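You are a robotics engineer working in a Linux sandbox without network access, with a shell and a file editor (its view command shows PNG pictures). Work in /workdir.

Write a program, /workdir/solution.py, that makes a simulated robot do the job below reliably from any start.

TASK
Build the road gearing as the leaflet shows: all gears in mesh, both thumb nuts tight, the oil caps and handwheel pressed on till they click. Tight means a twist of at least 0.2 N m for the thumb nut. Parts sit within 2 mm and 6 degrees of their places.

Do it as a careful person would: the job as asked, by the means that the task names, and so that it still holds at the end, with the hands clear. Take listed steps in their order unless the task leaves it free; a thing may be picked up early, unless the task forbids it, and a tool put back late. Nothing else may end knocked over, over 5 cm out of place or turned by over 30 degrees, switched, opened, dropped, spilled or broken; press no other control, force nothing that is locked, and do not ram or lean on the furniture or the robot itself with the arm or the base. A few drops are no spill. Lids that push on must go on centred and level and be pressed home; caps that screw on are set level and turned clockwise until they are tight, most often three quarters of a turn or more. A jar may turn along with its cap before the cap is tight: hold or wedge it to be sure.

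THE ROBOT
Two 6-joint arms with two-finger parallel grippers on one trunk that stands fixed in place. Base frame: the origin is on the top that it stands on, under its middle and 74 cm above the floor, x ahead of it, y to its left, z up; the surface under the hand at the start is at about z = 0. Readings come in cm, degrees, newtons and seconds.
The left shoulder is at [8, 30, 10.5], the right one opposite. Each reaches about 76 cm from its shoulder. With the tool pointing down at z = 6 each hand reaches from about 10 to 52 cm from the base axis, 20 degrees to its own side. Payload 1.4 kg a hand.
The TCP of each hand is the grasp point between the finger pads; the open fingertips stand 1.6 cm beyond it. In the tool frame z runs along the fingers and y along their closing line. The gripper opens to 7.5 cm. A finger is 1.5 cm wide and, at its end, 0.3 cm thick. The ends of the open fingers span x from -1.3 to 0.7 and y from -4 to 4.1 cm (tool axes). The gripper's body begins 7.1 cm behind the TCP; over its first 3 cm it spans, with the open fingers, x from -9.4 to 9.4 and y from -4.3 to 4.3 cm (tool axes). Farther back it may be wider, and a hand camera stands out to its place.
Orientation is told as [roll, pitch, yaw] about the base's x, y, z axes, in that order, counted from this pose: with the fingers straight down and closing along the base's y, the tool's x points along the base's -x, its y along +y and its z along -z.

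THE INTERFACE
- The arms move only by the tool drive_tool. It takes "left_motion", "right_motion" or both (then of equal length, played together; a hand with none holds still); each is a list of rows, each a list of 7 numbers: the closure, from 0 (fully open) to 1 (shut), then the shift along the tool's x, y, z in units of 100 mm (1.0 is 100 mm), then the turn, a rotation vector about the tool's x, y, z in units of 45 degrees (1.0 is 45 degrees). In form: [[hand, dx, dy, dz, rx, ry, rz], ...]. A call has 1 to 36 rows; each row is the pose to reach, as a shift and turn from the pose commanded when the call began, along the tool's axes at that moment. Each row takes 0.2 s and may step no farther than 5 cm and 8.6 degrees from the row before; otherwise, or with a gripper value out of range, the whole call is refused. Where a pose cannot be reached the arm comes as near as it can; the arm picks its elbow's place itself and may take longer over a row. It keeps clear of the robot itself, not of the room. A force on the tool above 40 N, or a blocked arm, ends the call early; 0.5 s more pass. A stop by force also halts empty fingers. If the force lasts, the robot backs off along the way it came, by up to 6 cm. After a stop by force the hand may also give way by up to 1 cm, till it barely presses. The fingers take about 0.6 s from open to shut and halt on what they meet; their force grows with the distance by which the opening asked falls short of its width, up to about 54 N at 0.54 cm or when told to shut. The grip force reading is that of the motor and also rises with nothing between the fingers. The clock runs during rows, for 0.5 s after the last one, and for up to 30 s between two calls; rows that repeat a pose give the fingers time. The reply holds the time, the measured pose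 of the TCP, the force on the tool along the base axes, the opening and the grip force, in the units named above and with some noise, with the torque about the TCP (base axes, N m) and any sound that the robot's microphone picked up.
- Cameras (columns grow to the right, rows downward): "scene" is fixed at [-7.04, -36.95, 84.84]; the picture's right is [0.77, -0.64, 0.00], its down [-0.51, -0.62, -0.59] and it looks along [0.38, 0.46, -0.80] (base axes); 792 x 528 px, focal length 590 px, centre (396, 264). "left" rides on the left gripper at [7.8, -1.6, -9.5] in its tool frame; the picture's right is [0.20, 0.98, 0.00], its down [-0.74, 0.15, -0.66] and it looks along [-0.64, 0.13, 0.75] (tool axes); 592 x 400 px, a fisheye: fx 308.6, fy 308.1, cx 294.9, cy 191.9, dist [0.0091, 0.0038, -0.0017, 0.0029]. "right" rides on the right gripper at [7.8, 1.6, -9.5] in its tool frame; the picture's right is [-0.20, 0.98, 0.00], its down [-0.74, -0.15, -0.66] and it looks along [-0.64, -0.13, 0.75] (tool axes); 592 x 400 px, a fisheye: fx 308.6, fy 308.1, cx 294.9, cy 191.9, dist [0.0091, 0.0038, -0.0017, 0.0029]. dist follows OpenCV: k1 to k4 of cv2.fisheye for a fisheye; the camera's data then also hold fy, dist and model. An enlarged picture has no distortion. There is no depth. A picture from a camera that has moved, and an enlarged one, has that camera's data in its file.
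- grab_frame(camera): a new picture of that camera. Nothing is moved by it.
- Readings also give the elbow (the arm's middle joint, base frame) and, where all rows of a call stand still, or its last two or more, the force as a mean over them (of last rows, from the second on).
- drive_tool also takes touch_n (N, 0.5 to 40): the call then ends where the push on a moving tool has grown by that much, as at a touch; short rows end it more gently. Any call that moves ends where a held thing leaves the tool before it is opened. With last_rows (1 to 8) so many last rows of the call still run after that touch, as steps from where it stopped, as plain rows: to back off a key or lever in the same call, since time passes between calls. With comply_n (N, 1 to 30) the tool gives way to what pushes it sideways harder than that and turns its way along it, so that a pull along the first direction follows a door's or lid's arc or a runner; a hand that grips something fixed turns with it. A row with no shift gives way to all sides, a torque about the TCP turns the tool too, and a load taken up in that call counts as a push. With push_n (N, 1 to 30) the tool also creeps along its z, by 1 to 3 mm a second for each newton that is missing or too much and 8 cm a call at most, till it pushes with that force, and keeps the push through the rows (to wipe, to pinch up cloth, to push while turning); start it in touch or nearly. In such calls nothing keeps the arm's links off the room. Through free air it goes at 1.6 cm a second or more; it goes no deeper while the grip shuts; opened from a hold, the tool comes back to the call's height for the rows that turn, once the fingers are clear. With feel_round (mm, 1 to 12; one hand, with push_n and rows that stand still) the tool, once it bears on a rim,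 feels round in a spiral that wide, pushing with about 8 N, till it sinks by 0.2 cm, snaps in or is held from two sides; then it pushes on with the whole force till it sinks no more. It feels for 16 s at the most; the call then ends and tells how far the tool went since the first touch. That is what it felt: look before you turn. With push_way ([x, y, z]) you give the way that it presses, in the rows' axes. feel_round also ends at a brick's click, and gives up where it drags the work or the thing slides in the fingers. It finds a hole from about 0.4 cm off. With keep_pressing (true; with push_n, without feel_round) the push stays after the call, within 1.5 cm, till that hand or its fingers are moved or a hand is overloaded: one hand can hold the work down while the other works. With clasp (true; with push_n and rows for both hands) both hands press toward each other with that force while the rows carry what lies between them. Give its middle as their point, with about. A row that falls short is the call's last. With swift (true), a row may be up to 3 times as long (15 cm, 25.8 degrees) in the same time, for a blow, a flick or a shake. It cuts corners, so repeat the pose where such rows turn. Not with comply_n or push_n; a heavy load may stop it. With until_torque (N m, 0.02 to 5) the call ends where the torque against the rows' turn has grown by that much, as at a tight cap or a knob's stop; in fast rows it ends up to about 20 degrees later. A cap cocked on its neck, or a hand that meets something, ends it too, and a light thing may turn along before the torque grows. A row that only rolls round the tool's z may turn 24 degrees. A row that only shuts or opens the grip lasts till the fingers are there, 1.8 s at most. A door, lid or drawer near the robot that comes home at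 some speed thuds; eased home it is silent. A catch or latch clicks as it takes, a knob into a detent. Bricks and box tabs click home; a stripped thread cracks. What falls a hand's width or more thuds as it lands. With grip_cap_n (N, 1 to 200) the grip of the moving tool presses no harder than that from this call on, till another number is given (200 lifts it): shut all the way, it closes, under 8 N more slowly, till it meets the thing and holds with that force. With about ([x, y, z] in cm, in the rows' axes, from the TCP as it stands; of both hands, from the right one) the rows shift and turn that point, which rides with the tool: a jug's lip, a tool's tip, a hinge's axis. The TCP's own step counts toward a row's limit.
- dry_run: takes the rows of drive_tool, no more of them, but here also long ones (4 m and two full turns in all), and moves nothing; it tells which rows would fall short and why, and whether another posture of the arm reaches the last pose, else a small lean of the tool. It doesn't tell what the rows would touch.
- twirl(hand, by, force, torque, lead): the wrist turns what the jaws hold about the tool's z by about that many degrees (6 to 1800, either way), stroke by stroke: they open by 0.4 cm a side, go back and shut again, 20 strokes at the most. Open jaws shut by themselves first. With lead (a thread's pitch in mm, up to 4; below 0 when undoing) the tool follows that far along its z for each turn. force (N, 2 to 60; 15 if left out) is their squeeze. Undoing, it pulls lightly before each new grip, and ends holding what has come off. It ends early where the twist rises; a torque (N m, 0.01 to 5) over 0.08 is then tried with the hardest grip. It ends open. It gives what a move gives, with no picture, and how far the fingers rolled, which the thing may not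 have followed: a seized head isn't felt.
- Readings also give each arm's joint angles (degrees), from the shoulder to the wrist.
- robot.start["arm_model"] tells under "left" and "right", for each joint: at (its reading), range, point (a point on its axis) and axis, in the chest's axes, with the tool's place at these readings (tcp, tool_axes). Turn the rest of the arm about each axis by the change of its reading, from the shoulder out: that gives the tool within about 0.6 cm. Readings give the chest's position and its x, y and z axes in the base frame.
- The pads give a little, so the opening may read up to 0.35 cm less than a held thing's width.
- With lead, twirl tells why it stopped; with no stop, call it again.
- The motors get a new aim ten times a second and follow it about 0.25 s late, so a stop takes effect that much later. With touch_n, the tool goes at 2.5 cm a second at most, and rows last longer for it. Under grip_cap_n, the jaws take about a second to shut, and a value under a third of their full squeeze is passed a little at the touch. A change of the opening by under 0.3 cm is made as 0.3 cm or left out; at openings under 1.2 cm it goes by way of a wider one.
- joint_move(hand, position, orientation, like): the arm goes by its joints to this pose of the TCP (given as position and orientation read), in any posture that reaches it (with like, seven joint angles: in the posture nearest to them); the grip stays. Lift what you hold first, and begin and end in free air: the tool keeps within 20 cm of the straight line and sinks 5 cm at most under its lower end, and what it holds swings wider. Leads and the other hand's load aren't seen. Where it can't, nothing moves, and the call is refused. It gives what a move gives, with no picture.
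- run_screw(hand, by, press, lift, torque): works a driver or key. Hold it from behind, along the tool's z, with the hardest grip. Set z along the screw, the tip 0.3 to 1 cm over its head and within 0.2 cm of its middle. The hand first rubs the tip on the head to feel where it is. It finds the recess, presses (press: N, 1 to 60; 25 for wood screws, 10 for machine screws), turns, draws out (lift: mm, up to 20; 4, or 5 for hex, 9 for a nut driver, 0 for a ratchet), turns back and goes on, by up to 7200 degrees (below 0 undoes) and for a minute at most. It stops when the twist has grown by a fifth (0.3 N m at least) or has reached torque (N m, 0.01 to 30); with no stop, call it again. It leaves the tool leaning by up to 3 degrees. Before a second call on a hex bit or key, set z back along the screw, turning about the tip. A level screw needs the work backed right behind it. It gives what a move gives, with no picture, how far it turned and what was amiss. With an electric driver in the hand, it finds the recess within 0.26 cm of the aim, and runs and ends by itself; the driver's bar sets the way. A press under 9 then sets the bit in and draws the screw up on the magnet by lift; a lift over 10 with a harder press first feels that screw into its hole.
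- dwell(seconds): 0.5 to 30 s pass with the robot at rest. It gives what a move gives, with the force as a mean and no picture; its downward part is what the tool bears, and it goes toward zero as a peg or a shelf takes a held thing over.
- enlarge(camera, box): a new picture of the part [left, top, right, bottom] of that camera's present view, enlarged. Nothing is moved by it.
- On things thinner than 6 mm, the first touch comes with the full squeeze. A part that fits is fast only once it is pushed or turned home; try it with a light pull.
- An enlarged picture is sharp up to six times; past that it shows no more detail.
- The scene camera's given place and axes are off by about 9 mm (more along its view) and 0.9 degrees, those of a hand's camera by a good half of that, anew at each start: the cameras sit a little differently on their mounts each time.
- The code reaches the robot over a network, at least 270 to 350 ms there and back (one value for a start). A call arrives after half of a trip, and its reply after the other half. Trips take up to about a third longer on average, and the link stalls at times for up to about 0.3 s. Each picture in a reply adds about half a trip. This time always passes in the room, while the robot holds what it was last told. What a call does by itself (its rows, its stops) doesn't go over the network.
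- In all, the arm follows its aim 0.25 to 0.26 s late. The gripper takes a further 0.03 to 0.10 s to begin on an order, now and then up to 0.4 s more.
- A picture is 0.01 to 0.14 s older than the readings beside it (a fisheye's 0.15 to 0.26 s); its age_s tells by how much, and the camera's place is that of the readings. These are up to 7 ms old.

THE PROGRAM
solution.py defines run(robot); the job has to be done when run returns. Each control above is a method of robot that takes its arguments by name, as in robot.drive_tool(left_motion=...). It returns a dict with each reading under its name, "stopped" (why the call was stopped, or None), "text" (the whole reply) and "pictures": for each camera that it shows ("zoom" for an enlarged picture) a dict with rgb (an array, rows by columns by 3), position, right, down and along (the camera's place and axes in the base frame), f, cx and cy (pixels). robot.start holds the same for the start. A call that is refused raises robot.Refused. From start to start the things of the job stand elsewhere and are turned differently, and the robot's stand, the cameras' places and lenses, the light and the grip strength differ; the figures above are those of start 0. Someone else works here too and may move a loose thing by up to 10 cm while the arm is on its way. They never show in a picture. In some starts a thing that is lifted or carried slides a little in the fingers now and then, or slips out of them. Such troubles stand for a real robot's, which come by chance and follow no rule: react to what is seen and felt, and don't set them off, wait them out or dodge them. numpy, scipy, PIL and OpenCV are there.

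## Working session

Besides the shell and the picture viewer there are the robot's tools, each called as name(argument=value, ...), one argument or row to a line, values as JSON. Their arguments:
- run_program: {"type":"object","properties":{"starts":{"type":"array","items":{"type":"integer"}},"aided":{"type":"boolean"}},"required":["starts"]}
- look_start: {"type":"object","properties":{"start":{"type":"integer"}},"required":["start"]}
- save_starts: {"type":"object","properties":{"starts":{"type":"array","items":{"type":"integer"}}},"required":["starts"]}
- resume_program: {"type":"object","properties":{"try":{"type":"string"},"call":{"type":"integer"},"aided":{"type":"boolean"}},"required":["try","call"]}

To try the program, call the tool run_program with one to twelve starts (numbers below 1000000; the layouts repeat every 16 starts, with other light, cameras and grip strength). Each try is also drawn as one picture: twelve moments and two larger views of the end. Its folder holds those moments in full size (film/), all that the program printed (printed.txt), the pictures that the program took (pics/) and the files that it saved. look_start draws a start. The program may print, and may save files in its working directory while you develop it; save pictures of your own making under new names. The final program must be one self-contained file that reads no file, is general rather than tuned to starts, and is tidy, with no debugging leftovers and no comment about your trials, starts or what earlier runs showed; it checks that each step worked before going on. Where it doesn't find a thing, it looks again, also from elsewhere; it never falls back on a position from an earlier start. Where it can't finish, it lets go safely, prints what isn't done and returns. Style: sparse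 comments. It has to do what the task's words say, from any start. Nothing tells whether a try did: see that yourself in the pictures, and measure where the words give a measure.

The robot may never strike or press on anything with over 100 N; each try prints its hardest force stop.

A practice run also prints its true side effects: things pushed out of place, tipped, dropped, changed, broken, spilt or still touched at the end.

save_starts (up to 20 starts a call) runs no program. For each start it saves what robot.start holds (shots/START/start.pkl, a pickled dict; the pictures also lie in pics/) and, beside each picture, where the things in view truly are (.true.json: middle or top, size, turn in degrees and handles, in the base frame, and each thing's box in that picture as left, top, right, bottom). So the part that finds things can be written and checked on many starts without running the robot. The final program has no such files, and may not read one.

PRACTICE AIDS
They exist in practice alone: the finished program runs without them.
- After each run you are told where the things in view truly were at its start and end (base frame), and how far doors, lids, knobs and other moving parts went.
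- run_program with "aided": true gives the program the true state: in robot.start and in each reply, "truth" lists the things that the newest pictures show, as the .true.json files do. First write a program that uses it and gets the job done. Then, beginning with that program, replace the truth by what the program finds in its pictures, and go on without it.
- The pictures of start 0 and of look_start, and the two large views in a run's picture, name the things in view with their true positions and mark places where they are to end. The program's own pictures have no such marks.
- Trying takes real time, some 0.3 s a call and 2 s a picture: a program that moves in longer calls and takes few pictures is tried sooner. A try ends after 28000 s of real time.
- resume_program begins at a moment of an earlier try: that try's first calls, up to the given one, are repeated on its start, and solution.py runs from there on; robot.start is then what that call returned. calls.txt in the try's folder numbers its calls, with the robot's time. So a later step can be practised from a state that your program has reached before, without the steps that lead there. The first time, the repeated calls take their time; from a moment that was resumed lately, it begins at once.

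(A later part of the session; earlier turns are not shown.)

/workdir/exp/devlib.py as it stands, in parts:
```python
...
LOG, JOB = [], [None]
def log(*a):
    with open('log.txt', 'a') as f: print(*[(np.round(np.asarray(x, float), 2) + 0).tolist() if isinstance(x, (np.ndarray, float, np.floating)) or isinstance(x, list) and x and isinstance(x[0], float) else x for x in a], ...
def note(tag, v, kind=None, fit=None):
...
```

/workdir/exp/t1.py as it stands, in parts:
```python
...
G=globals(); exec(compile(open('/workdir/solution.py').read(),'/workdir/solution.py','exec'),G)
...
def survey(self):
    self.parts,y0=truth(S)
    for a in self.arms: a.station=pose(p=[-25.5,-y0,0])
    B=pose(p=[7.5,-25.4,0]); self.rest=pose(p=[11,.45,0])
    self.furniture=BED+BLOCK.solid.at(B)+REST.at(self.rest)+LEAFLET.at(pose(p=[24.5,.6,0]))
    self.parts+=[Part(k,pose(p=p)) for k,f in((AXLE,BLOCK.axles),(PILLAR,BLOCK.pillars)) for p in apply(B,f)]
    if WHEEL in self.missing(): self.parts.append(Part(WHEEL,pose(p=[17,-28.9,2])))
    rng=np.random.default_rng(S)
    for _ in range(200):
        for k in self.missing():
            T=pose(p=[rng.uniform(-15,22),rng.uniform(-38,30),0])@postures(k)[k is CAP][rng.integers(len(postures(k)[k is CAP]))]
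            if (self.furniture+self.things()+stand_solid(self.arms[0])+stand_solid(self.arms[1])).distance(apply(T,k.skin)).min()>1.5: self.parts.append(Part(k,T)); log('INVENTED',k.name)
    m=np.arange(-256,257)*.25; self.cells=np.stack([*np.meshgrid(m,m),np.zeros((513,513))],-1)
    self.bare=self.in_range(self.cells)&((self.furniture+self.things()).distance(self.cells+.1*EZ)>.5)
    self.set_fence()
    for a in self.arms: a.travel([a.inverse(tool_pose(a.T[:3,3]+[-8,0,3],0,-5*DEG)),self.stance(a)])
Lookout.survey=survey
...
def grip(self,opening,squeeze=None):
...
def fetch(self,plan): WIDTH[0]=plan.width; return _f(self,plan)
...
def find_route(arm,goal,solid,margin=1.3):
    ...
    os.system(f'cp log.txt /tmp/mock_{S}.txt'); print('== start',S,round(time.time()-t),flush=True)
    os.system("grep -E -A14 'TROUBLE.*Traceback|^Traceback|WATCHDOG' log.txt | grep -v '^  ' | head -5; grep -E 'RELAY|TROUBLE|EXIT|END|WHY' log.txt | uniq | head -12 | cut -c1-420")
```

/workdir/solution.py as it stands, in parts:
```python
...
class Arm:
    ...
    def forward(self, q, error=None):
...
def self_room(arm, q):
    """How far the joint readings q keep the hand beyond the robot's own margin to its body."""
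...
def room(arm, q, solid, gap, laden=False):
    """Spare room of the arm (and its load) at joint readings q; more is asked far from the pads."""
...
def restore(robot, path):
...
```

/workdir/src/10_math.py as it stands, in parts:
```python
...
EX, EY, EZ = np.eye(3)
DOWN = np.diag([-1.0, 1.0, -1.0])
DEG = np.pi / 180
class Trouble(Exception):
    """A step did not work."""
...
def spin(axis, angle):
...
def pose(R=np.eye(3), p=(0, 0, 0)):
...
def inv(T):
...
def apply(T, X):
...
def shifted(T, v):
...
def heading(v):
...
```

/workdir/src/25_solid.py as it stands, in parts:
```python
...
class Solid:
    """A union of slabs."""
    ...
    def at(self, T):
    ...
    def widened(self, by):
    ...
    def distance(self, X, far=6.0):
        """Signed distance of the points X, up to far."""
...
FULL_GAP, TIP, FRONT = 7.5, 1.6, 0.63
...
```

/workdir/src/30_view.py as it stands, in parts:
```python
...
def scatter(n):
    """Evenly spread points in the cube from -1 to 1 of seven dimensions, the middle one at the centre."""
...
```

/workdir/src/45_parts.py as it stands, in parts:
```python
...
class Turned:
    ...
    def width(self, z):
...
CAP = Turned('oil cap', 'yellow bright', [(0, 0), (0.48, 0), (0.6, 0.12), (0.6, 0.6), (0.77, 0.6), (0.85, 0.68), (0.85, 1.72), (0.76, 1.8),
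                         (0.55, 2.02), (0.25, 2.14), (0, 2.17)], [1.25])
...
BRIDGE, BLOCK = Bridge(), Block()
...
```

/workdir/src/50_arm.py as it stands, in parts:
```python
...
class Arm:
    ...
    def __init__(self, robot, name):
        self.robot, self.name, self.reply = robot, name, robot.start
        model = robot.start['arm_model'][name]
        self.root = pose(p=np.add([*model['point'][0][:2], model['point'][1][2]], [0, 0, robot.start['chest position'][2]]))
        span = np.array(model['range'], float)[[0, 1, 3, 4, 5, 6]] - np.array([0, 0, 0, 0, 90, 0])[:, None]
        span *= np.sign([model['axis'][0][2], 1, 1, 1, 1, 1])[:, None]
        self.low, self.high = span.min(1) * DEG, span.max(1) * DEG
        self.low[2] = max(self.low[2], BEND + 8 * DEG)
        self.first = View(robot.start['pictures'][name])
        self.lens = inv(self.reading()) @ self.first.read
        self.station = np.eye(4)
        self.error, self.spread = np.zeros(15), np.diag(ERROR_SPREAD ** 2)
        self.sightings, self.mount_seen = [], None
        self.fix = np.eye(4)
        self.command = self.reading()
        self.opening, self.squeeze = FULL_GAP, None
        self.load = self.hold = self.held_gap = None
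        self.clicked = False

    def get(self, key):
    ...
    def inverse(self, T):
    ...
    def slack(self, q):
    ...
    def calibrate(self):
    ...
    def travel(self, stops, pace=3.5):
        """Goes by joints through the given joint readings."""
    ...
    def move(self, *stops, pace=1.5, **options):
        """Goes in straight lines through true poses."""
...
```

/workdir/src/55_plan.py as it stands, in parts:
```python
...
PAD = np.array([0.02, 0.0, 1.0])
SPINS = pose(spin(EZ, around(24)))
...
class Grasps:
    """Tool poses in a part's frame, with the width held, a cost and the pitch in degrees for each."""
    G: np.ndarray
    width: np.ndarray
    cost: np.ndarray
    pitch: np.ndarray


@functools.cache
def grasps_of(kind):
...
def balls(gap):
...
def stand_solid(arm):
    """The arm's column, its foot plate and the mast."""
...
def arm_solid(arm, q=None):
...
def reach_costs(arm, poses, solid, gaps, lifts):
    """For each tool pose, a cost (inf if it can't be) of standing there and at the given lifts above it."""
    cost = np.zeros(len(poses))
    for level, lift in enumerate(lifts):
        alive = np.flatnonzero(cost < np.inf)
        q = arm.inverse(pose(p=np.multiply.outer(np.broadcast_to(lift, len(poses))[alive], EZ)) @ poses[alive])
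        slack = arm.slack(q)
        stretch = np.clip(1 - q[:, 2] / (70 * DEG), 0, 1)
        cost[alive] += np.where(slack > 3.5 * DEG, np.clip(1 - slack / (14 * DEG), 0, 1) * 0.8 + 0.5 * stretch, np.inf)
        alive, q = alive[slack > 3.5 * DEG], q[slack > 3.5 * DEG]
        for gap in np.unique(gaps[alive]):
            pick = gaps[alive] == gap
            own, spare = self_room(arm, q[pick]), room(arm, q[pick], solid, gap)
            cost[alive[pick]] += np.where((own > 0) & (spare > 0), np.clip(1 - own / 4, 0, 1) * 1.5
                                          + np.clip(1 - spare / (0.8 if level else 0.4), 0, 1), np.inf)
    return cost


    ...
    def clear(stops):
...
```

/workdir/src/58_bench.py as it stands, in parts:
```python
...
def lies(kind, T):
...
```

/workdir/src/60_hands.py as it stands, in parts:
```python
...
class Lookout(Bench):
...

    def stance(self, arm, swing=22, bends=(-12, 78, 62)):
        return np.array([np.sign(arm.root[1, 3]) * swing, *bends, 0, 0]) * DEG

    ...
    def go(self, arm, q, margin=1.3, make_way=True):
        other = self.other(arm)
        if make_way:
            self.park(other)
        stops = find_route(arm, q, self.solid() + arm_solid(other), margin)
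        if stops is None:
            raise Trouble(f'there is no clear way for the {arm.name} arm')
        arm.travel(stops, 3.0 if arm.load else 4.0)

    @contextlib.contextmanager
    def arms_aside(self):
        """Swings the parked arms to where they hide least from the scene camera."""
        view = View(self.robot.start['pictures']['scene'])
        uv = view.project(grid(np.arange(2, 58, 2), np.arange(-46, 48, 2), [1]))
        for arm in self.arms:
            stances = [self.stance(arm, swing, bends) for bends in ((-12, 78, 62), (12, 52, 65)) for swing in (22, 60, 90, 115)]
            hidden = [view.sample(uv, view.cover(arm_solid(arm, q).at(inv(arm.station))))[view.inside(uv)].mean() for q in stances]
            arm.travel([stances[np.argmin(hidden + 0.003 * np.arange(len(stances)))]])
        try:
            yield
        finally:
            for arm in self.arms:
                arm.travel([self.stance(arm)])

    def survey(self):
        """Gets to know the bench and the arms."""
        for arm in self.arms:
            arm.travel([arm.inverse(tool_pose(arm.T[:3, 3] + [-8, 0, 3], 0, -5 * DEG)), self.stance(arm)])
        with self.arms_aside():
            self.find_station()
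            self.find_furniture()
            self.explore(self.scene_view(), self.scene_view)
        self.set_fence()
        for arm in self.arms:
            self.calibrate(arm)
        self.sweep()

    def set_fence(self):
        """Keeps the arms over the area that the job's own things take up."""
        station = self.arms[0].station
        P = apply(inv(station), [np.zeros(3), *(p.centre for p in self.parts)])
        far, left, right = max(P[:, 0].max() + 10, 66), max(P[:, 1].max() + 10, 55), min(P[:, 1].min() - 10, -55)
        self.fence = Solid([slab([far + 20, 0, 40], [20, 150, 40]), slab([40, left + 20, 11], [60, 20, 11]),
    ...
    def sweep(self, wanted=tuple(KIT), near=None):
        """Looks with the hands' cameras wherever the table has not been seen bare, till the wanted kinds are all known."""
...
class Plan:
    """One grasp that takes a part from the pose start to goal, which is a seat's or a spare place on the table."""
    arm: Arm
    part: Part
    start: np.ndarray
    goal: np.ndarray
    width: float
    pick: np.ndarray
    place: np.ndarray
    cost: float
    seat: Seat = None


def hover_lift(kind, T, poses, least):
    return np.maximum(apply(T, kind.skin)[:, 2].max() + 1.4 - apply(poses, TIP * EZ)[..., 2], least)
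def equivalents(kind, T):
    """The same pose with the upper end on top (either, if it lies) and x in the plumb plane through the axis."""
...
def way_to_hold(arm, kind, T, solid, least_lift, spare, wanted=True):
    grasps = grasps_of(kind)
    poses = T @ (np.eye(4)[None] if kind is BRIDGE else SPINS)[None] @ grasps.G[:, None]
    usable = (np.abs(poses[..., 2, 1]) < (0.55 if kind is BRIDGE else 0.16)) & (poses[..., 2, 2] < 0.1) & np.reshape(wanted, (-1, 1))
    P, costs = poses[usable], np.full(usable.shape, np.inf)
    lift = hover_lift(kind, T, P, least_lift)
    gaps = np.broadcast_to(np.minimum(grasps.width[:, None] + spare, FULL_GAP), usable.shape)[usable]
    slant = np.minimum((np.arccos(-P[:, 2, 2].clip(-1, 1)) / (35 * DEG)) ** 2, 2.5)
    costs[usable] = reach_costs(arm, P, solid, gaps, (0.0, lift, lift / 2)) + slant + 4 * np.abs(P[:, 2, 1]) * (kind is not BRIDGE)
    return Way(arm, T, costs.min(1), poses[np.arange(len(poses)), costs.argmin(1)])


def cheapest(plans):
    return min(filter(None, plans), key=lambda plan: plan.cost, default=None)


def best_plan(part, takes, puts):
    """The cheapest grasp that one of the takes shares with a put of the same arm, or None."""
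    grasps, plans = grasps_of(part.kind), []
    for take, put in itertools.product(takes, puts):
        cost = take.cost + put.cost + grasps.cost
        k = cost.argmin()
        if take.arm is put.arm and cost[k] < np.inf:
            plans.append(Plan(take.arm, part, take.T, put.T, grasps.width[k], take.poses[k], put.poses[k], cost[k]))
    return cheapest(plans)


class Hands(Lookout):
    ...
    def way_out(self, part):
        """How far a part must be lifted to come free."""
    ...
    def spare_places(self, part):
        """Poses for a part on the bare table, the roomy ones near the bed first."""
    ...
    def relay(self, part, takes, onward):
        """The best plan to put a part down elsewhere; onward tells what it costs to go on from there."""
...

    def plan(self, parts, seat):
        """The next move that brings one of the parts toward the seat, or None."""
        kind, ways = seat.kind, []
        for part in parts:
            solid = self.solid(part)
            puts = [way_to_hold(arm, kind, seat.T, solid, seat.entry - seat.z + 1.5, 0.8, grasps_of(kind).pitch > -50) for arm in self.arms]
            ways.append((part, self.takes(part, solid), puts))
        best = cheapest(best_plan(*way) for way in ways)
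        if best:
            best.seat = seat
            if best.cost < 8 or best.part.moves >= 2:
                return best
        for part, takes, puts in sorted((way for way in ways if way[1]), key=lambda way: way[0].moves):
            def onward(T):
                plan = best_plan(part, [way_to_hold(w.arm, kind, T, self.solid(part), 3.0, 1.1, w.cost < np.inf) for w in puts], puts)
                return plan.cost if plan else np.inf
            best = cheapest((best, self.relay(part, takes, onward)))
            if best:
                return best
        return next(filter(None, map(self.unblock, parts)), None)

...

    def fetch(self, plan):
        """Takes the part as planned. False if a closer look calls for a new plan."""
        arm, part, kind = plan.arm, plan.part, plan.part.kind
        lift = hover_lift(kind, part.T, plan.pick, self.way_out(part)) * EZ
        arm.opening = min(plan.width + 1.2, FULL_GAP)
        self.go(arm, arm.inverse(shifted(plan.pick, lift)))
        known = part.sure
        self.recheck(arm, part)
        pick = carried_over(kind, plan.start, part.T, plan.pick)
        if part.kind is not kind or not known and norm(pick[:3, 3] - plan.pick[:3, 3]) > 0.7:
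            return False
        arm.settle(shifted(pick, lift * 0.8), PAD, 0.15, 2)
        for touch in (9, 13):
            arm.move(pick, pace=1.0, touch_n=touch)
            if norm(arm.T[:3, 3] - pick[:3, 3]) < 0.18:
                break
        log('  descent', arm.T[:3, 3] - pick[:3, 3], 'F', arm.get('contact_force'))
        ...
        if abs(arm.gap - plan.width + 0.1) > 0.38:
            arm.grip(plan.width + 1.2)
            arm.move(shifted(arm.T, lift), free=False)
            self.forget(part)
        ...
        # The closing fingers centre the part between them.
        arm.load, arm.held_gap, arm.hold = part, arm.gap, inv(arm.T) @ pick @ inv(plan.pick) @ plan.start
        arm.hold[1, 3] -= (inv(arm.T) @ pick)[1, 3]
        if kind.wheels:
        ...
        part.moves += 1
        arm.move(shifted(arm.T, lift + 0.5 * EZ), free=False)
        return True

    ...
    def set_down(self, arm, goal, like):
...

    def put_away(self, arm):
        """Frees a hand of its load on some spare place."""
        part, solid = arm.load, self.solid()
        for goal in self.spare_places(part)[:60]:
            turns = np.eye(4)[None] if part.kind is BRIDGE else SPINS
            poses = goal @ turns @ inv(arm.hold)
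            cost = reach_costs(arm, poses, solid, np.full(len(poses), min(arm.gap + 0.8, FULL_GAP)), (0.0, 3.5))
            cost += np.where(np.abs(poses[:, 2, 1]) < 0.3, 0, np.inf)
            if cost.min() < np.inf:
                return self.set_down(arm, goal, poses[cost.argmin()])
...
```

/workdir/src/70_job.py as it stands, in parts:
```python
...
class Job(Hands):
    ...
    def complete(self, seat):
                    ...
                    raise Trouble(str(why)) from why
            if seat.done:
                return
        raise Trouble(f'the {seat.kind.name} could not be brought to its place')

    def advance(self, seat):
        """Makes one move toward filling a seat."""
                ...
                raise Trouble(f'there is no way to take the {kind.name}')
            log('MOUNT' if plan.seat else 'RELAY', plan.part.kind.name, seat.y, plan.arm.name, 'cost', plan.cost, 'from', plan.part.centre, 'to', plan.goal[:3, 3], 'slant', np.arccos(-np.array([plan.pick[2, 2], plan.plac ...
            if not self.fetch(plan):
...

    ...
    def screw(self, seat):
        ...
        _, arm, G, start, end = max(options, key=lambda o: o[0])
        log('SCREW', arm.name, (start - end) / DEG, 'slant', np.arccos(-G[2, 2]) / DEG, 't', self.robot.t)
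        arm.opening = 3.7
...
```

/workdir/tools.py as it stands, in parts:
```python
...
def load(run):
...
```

```bash
cd /workdir && python3 - <<'EOF'
def sub(path, a, b, n=1):
    s = open(path).read(); assert s.count(a) >= 1, (path, a); open(path, 'w').write(s.replace(a, b, n))
P='src/60_hands.py'
sub(P, "def stance(self, arm, swing=22,", "def stance(self, arm, swing=48,")
sub(P, """        stops = find_route(arm, q, self.solid() + arm_solid(other), margin)
        if stops is None:
            raise Trouble(f'there is no clear way for the {arm.name} arm')
        arm.travel(stops, 3.0 if arm.load else 4.0)
""", """        stops = find_route(arm, q, self.solid() + arm_solid(other) + stand_solid(other), margin)
        arm.shunned.append(q)
        if stops is None:
            raise Trouble(f'there is no clear way for the {arm.name} arm')
        arm.travel(stops, 3.0 if arm.load else 4.0)
        arm.shunned.pop()
""")
sub(P, "for swing in (22, 60, 90, 115)]", "for swing in (48, 22, 70, 90, 115)]")
sub(P, """            self.calibrate(arm)
        self.sweep()
""", """            self.calibrate(arm)
        self.mind_each_other()
        self.sweep()

    def mind_each_other(self):
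        for arm, other in (self.arms, self.arms[::-1]):
            arm.beside = arm_solid(other, self.stance(other)) + stand_solid(other)
""")
sub('src/50_arm.py', "        self.clicked = False\n", "        self.clicked, self.shunned, self.beside = False, [], Solid([])\n")
sub('src/55_plan.py', """    cost = np.zeros(len(poses))
    for level""", """    cost, solid = np.zeros(len(poses)), solid + arm.beside
    for level""")
sub('src/55_plan.py', """        slack = arm.slack(q)
        stretch""", """        slack = arm.slack(q)
        for bad in arm.shunned:
            slack[np.abs(q - bad).max(1) < 9 * DEG] = 0
        stretch""")

sub(P, """    cost: float
    seat: Seat = None
""", """    cost: float
    hold: np.ndarray
    opening: float
    seat: Seat = None
""")
sub(P, """    cost: np.ndarray
    poses: np.ndarray
""", """    cost: np.ndarray
    poses: np.ndarray
    spare: float
""")
sub(P, "poses[np.arange(len(poses)), costs.argmin(1)])", "poses[np.arange(len(poses)), costs.argmin(1)], spare)")
sub(P, """take.poses[k], put.poses[k], cost[k]))""", """take.poses[k], put.poses[k], cost[k],
                              inv(grasps.G[k]), grasps.width[k] + take.spare + 0.1))""")
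s = open(P).read()
a, b = s.index("    def plan(self, parts, seat):"), s.index("    def fetch(self, plan):")
s = s[:a] + '''    def resting_place(self, arm, part, hold, gap, onward=lambda T: 0):
        """A spare place for a part that is held so, and the tool's pose there."""
        solid, found = self.solid(part), []
        for goal in self.spare_places(part)[:120]:
            poses = goal @ (np.eye(4)[None] if part.kind is BRIDGE else SPINS) @ inv(hold)
            poses = poses[(np.abs(poses[:, 2, 1]) < 0.4) & (poses[:, 2, 2] < 0.1)]
            cost = reach_costs(arm, poses, solid, np.full(len(poses), min(gap + 0.8, FULL_GAP)), (0.0, 3.5)) + 2 * poses[:, 2, 2]
            if cost.min(initial=np.inf) < np.inf:
                found.append((0.5 * cost.min() + min(onward(goal), 30), goal, poses[cost.argmin()]))
            if sum(f[0] < 20 for f in found) == 6:
                break
        return min(found, key=lambda f: f[0])[1:] if found else (None, None)

    def rescue(self, part, give, onward=lambda T: 0, without=None):
        """A plan that takes a part from an awkward place by any grasp at all, give nearer to other things than usual."""
        kind, plans = part.kind, []
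        T = equivalents(kind, part.T)[0]
        poses, holds, widths, openings, costs = odd_grasps(kind, T, 0.7 - give)
        lift, solid = hover_lift(kind, T, poses, self.way_out(part) - 1), self.solid(part, without).widened(-give)
        for arm in self.arms:
            cost = costs + 2 * reach_costs(arm, poses, solid, openings, (0.0, lift, lift / 2))
            k = cost.argmin()
            if cost[k] < np.inf:
                goal, place = self.resting_place(arm, part, holds[k], widths[k], onward)
                plans += [] if goal is None else [Plan(arm, part, T, goal, widths[k], poses[k], place, cost[k], holds[k], openings[k])]
        return cheapest(plans)

    def unblock(self, part, give):
        """A plan that moves away a loose neighbour which keeps the fingers from a part, or None."""
        def gap_to(other, T=None):
            return other.kind.solid.at(other.T if T is None else T).distance(part.centre, 12.0)
        for other in sorted((p for p in self.parts if p is not part and not p.seat and gap_to(p) < 7), key=gap_to):
            if self.takes(part, self.solid(part, other)) or part.kind is not BRIDGE and self.rescue(part, give, without=other):
                def onward(T):
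                    return 0 if gap_to(other, T) > 8 else np.inf
                plan = self.relay(other, self.takes(other, self.solid(other)), onward)
                if plan:
                    return plan
        return None

    def plan(self, parts, seat):
        """The next move that brings one of the parts toward the seat, or None."""
        kind, takes, puts = seat.kind, {}, {}
        for part in parts:
            solid = self.solid(part)
            takes[part] = self.takes(part, solid)
            puts[part] = [way_to_hold(arm, kind, seat.T, solid, seat.entry - seat.z + 1.5, 0.8, grasps_of(kind).pitch > -50) for arm in self.arms]

        def onward(part, T):
            plan = best_plan(part, [way_to_hold(w.arm, kind, T, self.solid(part), 3.0, 1.1, w.cost < np.inf) for w in puts[part]], puts[part])
            return plan.cost if plan else np.inf
        best = cheapest(best_plan(part, takes[part], puts[part]) for part in parts)
        if best:
            best.seat = seat
            if best.cost < 8 or best.part.moves >= 2:
                return best
        for part in sorted(filter(takes.get, parts), key=lambda p: p.moves):
            best = cheapest((best, self.relay(part, takes[part], functools.partial(onward, part))))
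            if best:
                return best
        for give, part in itertools.product((0.0, 0.15, 0.3), parts):
            best = kind is not BRIDGE and self.rescue(part, give, functools.partial(onward, part)) or self.unblock(part, give)
            if best:
                log('RESCUE', give, best.part.kind.name, 'opening', best.opening, 'width', best.width)
                return best
        return None

''' + s[b:]
s = s.replace('''def cheapest(plans):''', '''def odd_grasps(kind, T, spare):
    """Tool poses strewn widely over a part at T. With each: how the shut fingers hold it, the width, the opening and a cost."""
    s = scatter(12000)
    point = apply(T, np.take(kind.grips, np.arange(len(s)), mode='wrap')[:, None] * EZ)
    widths = np.take([kind.width(z) for z in kind.grips], np.arange(len(s)), mode='wrap')
    yaw, askew, endwise = s[:, 0] * np.pi, 0 * widths, (s[:, 5] > 0.5) & (kind is CAP) & lies(kind, T)
    if lies(kind, T):
        askew = s[:, 6] * 32 * DEG * (kind is CAP) * ~endwise
        yaw = heading(T[:3, 2]) + np.pi * (s[:, 0] > 0) + askew + np.pi / 2 * endwise
        point[endwise], widths[endwise] = apply(T, kind.middle), kind.height
    roll, pitch = s[:, 1] * np.where(lies(kind, T) & ~endwise, 20, 7) * DEG, (50 * s[:, 2] - 8) * DEG
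    R = spin(EZ, yaw) @ spin(EX, roll) @ spin(EY, pitch) @ DOWN
    poses = pose(R, point) @ pose(p=-PAD - np.stack([0.3 * s[:, 3] * ~endwise, 0 * yaw, 0.2 + 0.2 * s[:, 4]], 1))
    holds = inv(poses) @ pose(spin(EZ, askew), point) @ pose(p=-point) @ T
    openings = np.round((widths + spare + 1.1 * np.abs(askew)) * 5) / 5
    costs = (pitch / (35 * DEG)) ** 2 + 4 * np.abs(roll) + 2 * np.abs(askew) + endwise + np.abs(s[:, 3]) * 0.5 + 0.7 * s[:, 4]
    for opening in np.unique(openings):
        some, hand = np.flatnonzero(openings == opening), balls(opening)
        costs[some[(kind.solid.at(T).distance(apply(poses[some], hand[:, :3]), 2.5) - hand[:, 3]).min(1) < 0.03]] = np.inf
    return (a[costs < np.inf] for a in (poses, holds, widths, openings, costs))


def cheapest(plans):''')
s = s.replace("        arm.opening = min(plan.width + 1.2, FULL_GAP)\n", "        arm.opening = min(plan.opening, FULL_GAP)\n")
s = s.replace("        lift = hover_lift(kind, part.T, plan.pick, self.way_out(part)) * EZ\n", "        lift = hover_lift(kind, part.T, plan.pick, self.way_out(part) - 1) * EZ\n        while arm.slack(arm.inverse(shifted(plan.pick, lift + 0.5 * EZ))) > 3 * DEG and lift[2] < self.way_out(part):\n            lift = lift + 0.5 * EZ\n")
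s = s.replace("            arm.grip(plan.width + 1.2)\n", "            arm.grip(plan.opening)\n")
s = s.replace("inv(arm.T) @ pick @ inv(plan.pick) @ plan.start\n", "inv(arm.T) @ pick @ plan.hold\n")
s = s.replace("        arm.move(shifted(arm.T, lift + 0.5 * EZ), free=False)\n        return True", "        arm.move(shifted(pick, lift), free=False)\n        return True")
a = s.index("    def put_away(self, arm):")
s = s[:a] + '''    def put_away(self, arm):
        """Frees a hand of its load on some spare place."""
        goal, place = self.resting_place(arm, arm.load, arm.hold, arm.gap)
        if goal is None:
            raise Trouble(f'there is no place for the {arm.load.kind.name}')
        self.set_down(arm, goal, place)


'''
open(P, 'w').write(s)
sub('src/70_job.py', "            if seat.done:\n                return\n", "            if seat.done:\n                for arm in self.arms:\n                    arm.shunned.clear()\n                return\n")
sub('src/70_job.py', "np.arccos(-np.array([plan.pick[2, 2], plan.place[2, 2]]))", "np.arccos(-np.array([plan.pick[2, 2], plan.place[2, 2]]).clip(-1, 1))")
sub('src/70_job.py', "np.arccos(-G[2, 2])", "np.arccos(min(-G[2, 2], 1))")
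sub('exp/t1.py', "    self.set_fence()\n", "    self.set_fence(); self.mind_each_other()\n")
sub('exp/t1.py', "RELAY|TROUBLE", "RELAY|RESCUE|TROUBLE")
sub('exp/devlib.py', "def log(*a):", "def log(*a):\n    if a[0] == 'TROUBLE': a = (*a, [f'{f.name}:{f.lineno}' for f in traceback.extract_tb(a[1].__traceback__)][1:])")
EOF
./mk exp/full.py; (timeout 550 ./py exp/t1.py 0 1 2 3 4 5 6 7 > /tmp/m_a.txt 2>&1 & timeout 550 ./py exp/t1.py 8 9 10 11 12 13 14 15 > /tmp/m_b.txt 2>&1; wait); cat /tmp/m_a.txt /tmp/m_b.txt | cut -c1-200
```

```text
== start 0 11
RELAY oil cap -7.15 left cost 9.91 from [-8.8, -20.15, 0.9] to [-13.19, -5.93, 0.85] slant [0.0, 0.0] t 1209.1
END ALL DONE t 1305.3 calls 565
== start 1 11
RELAY oil cap -7.15 right cost 10.8 from [-0.8, -39.25, 0.9] to [-12.46, -7.94, 0.85] slant [0.0, 0.0] t 1235.4
END ALL DONE t 1332.9 calls 573
Stopped, as attempt to get argmin of an empty sequence. Not done: oil cap
== start 2 16
TROUBLE attempt to get argmin of an empty sequence Traceback (most recent call last):
ValueError: attempt to get argmin of an empty sequence
 ['advance:2083', 'plan:72', 'plan:1887', 'rescue:1847']
TROUBLE attempt to get argmin of an empty sequence Traceback (most recent call last):
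ValueError: attempt to get argmin of an empty sequence
RELAY oil cap -2.05 right cost 8.72 from [8.9, -38.25, 0.9] to [-13.19, -8.07, 0.85] slant [0.0, 0.0] t 1168.2
TROUBLE attempt to get argmin of an empty sequence Traceback (most recent call last):
END NOT DONE t 1259.8 calls 532
== start 3 13
END ALL DONE t 1317.9 calls 559
Stopped, as no hand can look there. Not done: oil cap, oil cap, oil cap
== start 4 11
Traceback (most recent call last):
Trouble: no hand can look there

END NOT DONE t 1132.2 calls 464
TROUBLE no hand can look there  ['advance:2081', 'inspect:1669', 'stand_over:1585']
END NOT DONE t 1132.2 calls 464
Stopped, as attempt to get argmin of an empty sequence. Not done: oil cap
== start 5 15
TROUBLE attempt to get argmin of an empty sequence Traceback (most recent call last):
ValueError: attempt to get argmin of an empty sequence
 ['advance:2083', 'plan:72', 'plan:1887', 'rescue:1847']
TROUBLE attempt to get argmin of an empty sequence Traceback (most recent call last):
ValueError: attempt to get argmin of an empty sequence
TROUBLE attempt to get argmin of an empty sequence Traceback (most recent call last):
END NOT DONE t 1239.0 calls 520
Stopped, as attempt to get argmin of an empty sequence. Not done: oil cap, oil cap
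== start 6 21
TROUBLE attempt to get argmin of an empty sequence Traceback (most recent call last):
ValueError: attempt to get argmin of an empty sequence
 ['advance:2083', 'plan:72', 'plan:1887', 'rescue:1847']
TROUBLE attempt to get argmin of an empty sequence Traceback (most recent call last):
ValueError: attempt to get argmin of an empty sequence
RELAY bearing bridge 0.0 left cost 7.85 from [8.91, 4.93, 1.25] to [-4.0, 38.0, 0.0] slant [3.27, 0.0] t 434.3
WHY route right [[-48.26, -12.22, 78.14, 62.13, -0.07, 0.2], [78.55, 36.32, 75.28, 45.01, 19.33, 37.41]] [-12.71, 19.16, 4.95] room [3.5, 0.14] own [13.85, 5.98] slack [25.87, 42.99]
TROUBLE there is no clear way for the right arm  ['advance:2088', 'fetch:51', 'fetch:1900', 'go:1500']
RELAY oil cap 3.04 right cost 9.13 from [9.4, -16.95, 0.9] to [-13.19, 6.07, 0.85] slant [0.0, 0.0] t 1221.7
WHY route right [[-48.28, -12.19, 77.78, 61.79, -0.11, 0.2], [78.55, 36.32, 75.28, 45.01, 19.33, 37.41]] [-12.71, 19.16, 4.95] room [3.5, 0.14] own [14.01, 5.98] slack [26.21, 42.99]
TROUBLE there is no clear way for the right arm  ['advance:2088', 'fetch:51', 'fetch:1900', 'go:1500']
RELAY oil cap -2.05 right cost 9.99 from [-13.09, 19.81, 0.85] to [-13.19, -2.93, 0.85] slant [18.0, 18.0] t 1309.4
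TROUBLE the fingers missed the oil cap  ['advance:2088', 'fetch:51', 'fetch:1919']
TROUBLE attempt to get argmin of an empty sequence Traceback (most recent call last):
END NOT DONE t 1335.9 calls 555
== start 7 14
RELAY oil cap -2.05 left cost 9.56 from [18.1, -2.25, 0.9] to [-17.98, 1.63, 0.85] slant [0.0, 0.0] t 1149.1
RELAY oil cap -7.15 right cost 10.45 from [17.4, -9.45, 0.8] to [-12.46, -12.06, 0.85] slant [0.0, 0.0] t 1238.4
END ALL DONE t 1343.2 calls 582
Stopped, as attempt to get argmin of an empty sequence. Not done: oil cap
== start 8 15
TROUBLE attempt to get argmin of an empty sequence Traceback (most recent call last):
ValueError: attempt to get argmin of an empty sequence
 ['advance:2083', 'plan:72', 'plan:1887', 'rescue:1847']
TROUBLE attempt to get argmin of an empty sequence Traceback (most recent call last):
ValueError: attempt to get argmin of an empty sequence
RELAY oil cap 3.04 right cost 7.95 from [17.6, -37.75, 0.9] to [-13.19, -14.07, 0.85] slant [0.0, 0.0] t 1125.9
RELAY oil cap -2.05 left cost 9.46 from [-2.9, 29.13, 0.85] to [-11.98, -1.37, 0.85] slant [18.0, 18.0] t 1220.9
TROUBLE attempt to get argmin of an empty sequence Traceback (most recent call last):
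END NOT DONE t 1318.6 calls 558
Stopped, as attempt to get argmin of an empty sequence. Not done: oil cap
== start 9 15
TROUBLE attempt to get argmin of an empty sequence Traceback (most recent call last):
ValueError: attempt to get argmin of an empty sequence
 ['advance:2083', 'plan:72', 'plan:1887', 'rescue:1847']
TROUBLE attempt to get argmin of an empty sequence Traceback (most recent call last):
ValueError: attempt to get argmin of an empty sequence
RELAY oil cap -2.05 right cost 9.44 from [15.7, -10.15, 0.9] to [-14.98, -9.63, 0.85] slant [0.0, 0.0] t 1230.4
TROUBLE attempt to get argmin of an empty sequence Traceback (most recent call last):
END NOT DONE t 1320.1 calls 549
Stopped, as attempt to get argmin of an empty sequence. Not done: oil cap
== start 10 16
TROUBLE attempt to get argmin of an empty sequence Traceback (most recent call last):
ValueError: attempt to get argmin of an empty sequence
 ['advance:2083', 'plan:72', 'plan:1887', 'rescue:1847']
TROUBLE attempt to get argmin of an empty sequence Traceback (most recent call last):
ValueError: attempt to get argmin of an empty sequence
TROUBLE attempt to get argmin of an empty sequence Traceback (most recent call last):
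END NOT DONE t 1243.9 calls 525
Stopped, as attempt to get argmin of an empty sequence. Not done: oil cap
== start 11 17
TROUBLE attempt to get argmin of an empty sequence Traceback (most recent call last):
ValueError: attempt to get argmin of an empty sequence
 ['advance:2083', 'plan:72', 'plan:1887', 'rescue:1847']
TROUBLE attempt to get argmin of an empty sequence Traceback (most recent call last):
ValueError: attempt to get argmin of an empty sequence
RELAY bearing bridge 0.0 left cost 7.58 from [8.98, -2.77, 1.2] to [-1.0, 35.0, 0.0] slant [9.27, 6.0] t 391.7
RELAY oil cap -2.05 left cost 9.87 from [20.09, 4.29, 0.85] to [3.02, 23.37, 0.85] slant [0.0, 0.0] t 1213.6
TROUBLE attempt to get argmin of an empty sequence Traceback (most recent call last):
END NOT DONE t 1305.1 calls 553
== start 12 17
RELAY bearing bridge 0.0 left cost 6.26 from [15.5, -4.04, 0.4] to [11.0, 0.45, 1.2] slant [6.0, 6.0] t 387.6
RELAY oil cap -2.05 right cost 8.81 from [15.0, -34.85, 0.9] to [-10.19, -8.07, 0.85] slant [0.0, 0.0] t 1192.0
WHY route left [[-62.15, -14.07, 136.33, 27.49, -21.22, -32.1], [-84.2, -7.13, 134.97, 44.25, 53.6, -99.8]] [-1.16, -2.05, 12.85] room [1.27, 1.48] own [7.65, 4.12] slack [38.67, 18.2]
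TROUBLE there is no clear way for the left arm  ['advance:2091', 'insert:2105', 'go:1500']
RELAY oil cap -7.15 left cost 10.15 from [-8.37, -14.21, 0.85] to [5.54, 22.06, 0.85] slant [0.0, 0.0] t 1320.5
END ALL DONE t 1402.3 calls 611
Stopped, as attempt to get argmin of an empty sequence. Not done: oil cap
== start 13 17
TROUBLE attempt to get argmin of an empty sequence Traceback (most recent call last):
ValueError: attempt to get argmin of an empty sequence
 ['advance:2083', 'plan:72', 'plan:1887', 'rescue:1847']
TROUBLE attempt to get argmin of an empty sequence Traceback (most recent call last):
ValueError: attempt to get argmin of an empty sequence
RELAY oil cap 3.04 right cost 10.44 from [-9.4, -31.45, 0.9] to [-11.98, 1.63, 0.85] slant [6.0, 6.0] t 1106.4
RELAY oil cap -2.05 left cost 8.72 from [17.0, 20.16, 0.85] to [-13.19, -2.93, 0.85] slant [0.0, 0.0] t 1198.8
TROUBLE attempt to get argmin of an empty sequence Traceback (most recent call last):
END NOT DONE t 1296.0 calls 548
Stopped, as attempt to get argmin of an empty sequence. Not done: short spacer, tall spacer, double gear, double gear, final drive gear, pillar, pillar, bearing bridge, thumb nut, thumb nut, handwheel
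== start 14 8
TROUBLE attempt to get argmin of an empty sequence Traceback (most recent call last):
ValueError: attempt to get argmin of an empty sequence
 ['advance:2083', 'plan:72', 'plan:1887', 'rescue:1847']
TROUBLE attempt to get argmin of an empty sequence Traceback (most recent call last):
ValueError: attempt to get argmin of an empty sequence
TROUBLE attempt to get argmin of an empty sequence Traceback (most recent call last):
END NOT DONE t 158.4 calls 78
== start 15 13
RELAY bearing bridge 0.0 left cost 7.45 from [8.17, 2.49, 1.05] to [-1.0, 35.0, 0.0] slant [2.46, 0.0] t 397.3
RELAY oil cap -7.15 left cost 8.68 from [-9.2, -5.55, 0.9] to [-14.98, -12.63, 0.85] slant [0.0, 0.0] t 1266.9
END ALL DONE t 1369.2 calls 586
```

```bash
cd /workdir && sed -i 's/hand\[:, :3\]), 2.5) - hand/hand[:, :3]), 4.0) - hand/' src/60_hands.py && cat > exp/nr1.py <<'EOF'
import sys,os
os.makedirs('/tmp/mk',exist_ok=True); os.chdir('/tmp/mk')
exec(compile(open('/workdir/solution.py').read(),'/workdir/solution.py','exec'))
np.set_printoptions(precision=1, suppress=True, linewidth=170)
for S in map(int,sys.argv[1:]):
    arm,goal,solid,margin=restore(None,f'/tmp/noroute_{S}.pkl'); gap=max(arm.gap,arm.opening)
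    t=time.time(); r=find_route(arm,goal,solid,margin); print(S,None if r is None else np.array(r)/DEG,time.time()-t)
    if r is None:
        Q=np.linspace(arm.q,goal,16)
        print(np.c_[Q/DEG,arm.forward(Q)[:,:3,3],room(arm,Q,solid,gap,True),self_room(arm,Q)])
EOF
./py exp/nr1.py 6 12
```

```text
6 None 1.255722999572754
[[-48.3 -12.2  77.8  61.8  -0.1   0.2   2.2 -53.8  33.8   3.5  14. ]
 [-39.8  -9.   77.6  60.7   1.2   2.7   7.  -51.3  32.5   3.5  14.3]
 [-31.4  -5.7  77.4  59.6   2.5   5.2  11.3 -47.8  31.    3.5  14.7]
 [-22.9  -2.5  77.3  58.4   3.8   7.6  15.2 -43.5  29.5   3.5  15.1]
 [-14.5   0.7  77.1  57.3   5.1  10.1  18.3 -38.4  27.8   3.5  15.6]
 [ -6.    4.   76.9  56.2   6.4  12.6  20.7 -32.7  26.1   3.5  16. ]
 [  2.4   7.2  76.8  55.1   7.7  15.1  22.  -26.5  24.3   3.5  16.6]
 [ 10.9  10.4  76.6  54.    9.   17.6  22.3 -20.   22.4   3.5  17.1]
 [ 19.4  13.7  76.4  52.8  10.3  20.   21.5 -13.4  20.4   3.5  17.7]
 [ 27.8  16.9  76.3  51.7  11.6  22.5  19.5  -6.9  18.4   3.5  18. ]
 [ 36.3  20.1  76.1  50.6  12.9  25.   16.4  -0.7  16.3   3.5  18. ]
 [ 44.7  23.4  75.9  49.5  14.1  27.5  12.2   5.   14.1   3.5  18.1]
 [ 53.2  26.6  75.8  48.4  15.4  30.    7.1  10.   11.9   0.6  17.2]
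 [ 61.6  29.8  75.6  47.2  16.7  32.4   1.1  14.1   9.6   0.2  13.8]
 [ 70.1  33.1  75.4  46.1  18.   34.9  -5.6  17.2   7.3  -2.3  10. ]
 [ 78.5  36.3  75.3  45.   19.3  37.4 -12.7  19.2   5.    0.1   6. ]]
12 None 1.1379499435424805
[[-62.2 -14.1 136.3  27.5 -21.2 -32.1  -9.7  -6.2   5.7   1.3   7.7]
 [-63.6 -13.6 136.2  28.6 -16.2 -36.6  -8.9  -5.6   5.2   0.2   7.7]
 [-65.1 -13.1 136.2  29.7 -11.2 -41.1  -8.1  -5.    4.8  -0.9   7.8]
 [-66.6 -12.7 136.1  30.8  -6.3 -45.6  -7.3  -4.3   4.6  -1.7   8. ]
 [-68.  -12.2 136.   32.   -1.3 -50.2  -6.4  -3.7   4.5  -2.1   8.3]
 [-69.5 -11.8 135.9  33.1   3.7 -54.7  -5.6  -3.2   4.7  -1.2   8.7]
 [-71.  -11.3 135.8  34.2   8.7 -59.2  -4.9  -2.7   5.   -0.7   8.9]
 [-72.4 -10.8 135.7  35.3  13.7 -63.7  -4.1  -2.2   5.4  -0.6   8.3]
 [-73.9 -10.4 135.6  36.4  18.7 -68.2  -3.4  -1.9   6.   -0.7   7.7]
 [-75.4  -9.9 135.5  37.5  23.7 -72.7  -2.8  -1.6   6.7  -0.7   7.2]
 [-76.9  -9.4 135.4  38.7  28.7 -77.2  -2.3  -1.4   7.5  -0.5   6.6]
 [-78.3  -9.  135.3  39.8  33.6 -81.7  -1.9  -1.4   8.4  -0.7   6.1]
 [-79.8  -8.5 135.2  40.9  38.6 -86.3  -1.5  -1.4   9.5  -0.7   5.5]
 [-81.3  -8.1 135.2  42.   43.6 -90.8  -1.3  -1.5  10.5  -0.4   5. ]
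 [-82.7  -7.6 135.1  43.1  48.6 -95.3  -1.2  -1.7  11.7   0.2   4.6]
 [-84.2  -7.1 135.   44.2  53.6 -99.8  -1.2  -2.1  12.8   1.5   4.1]]
```

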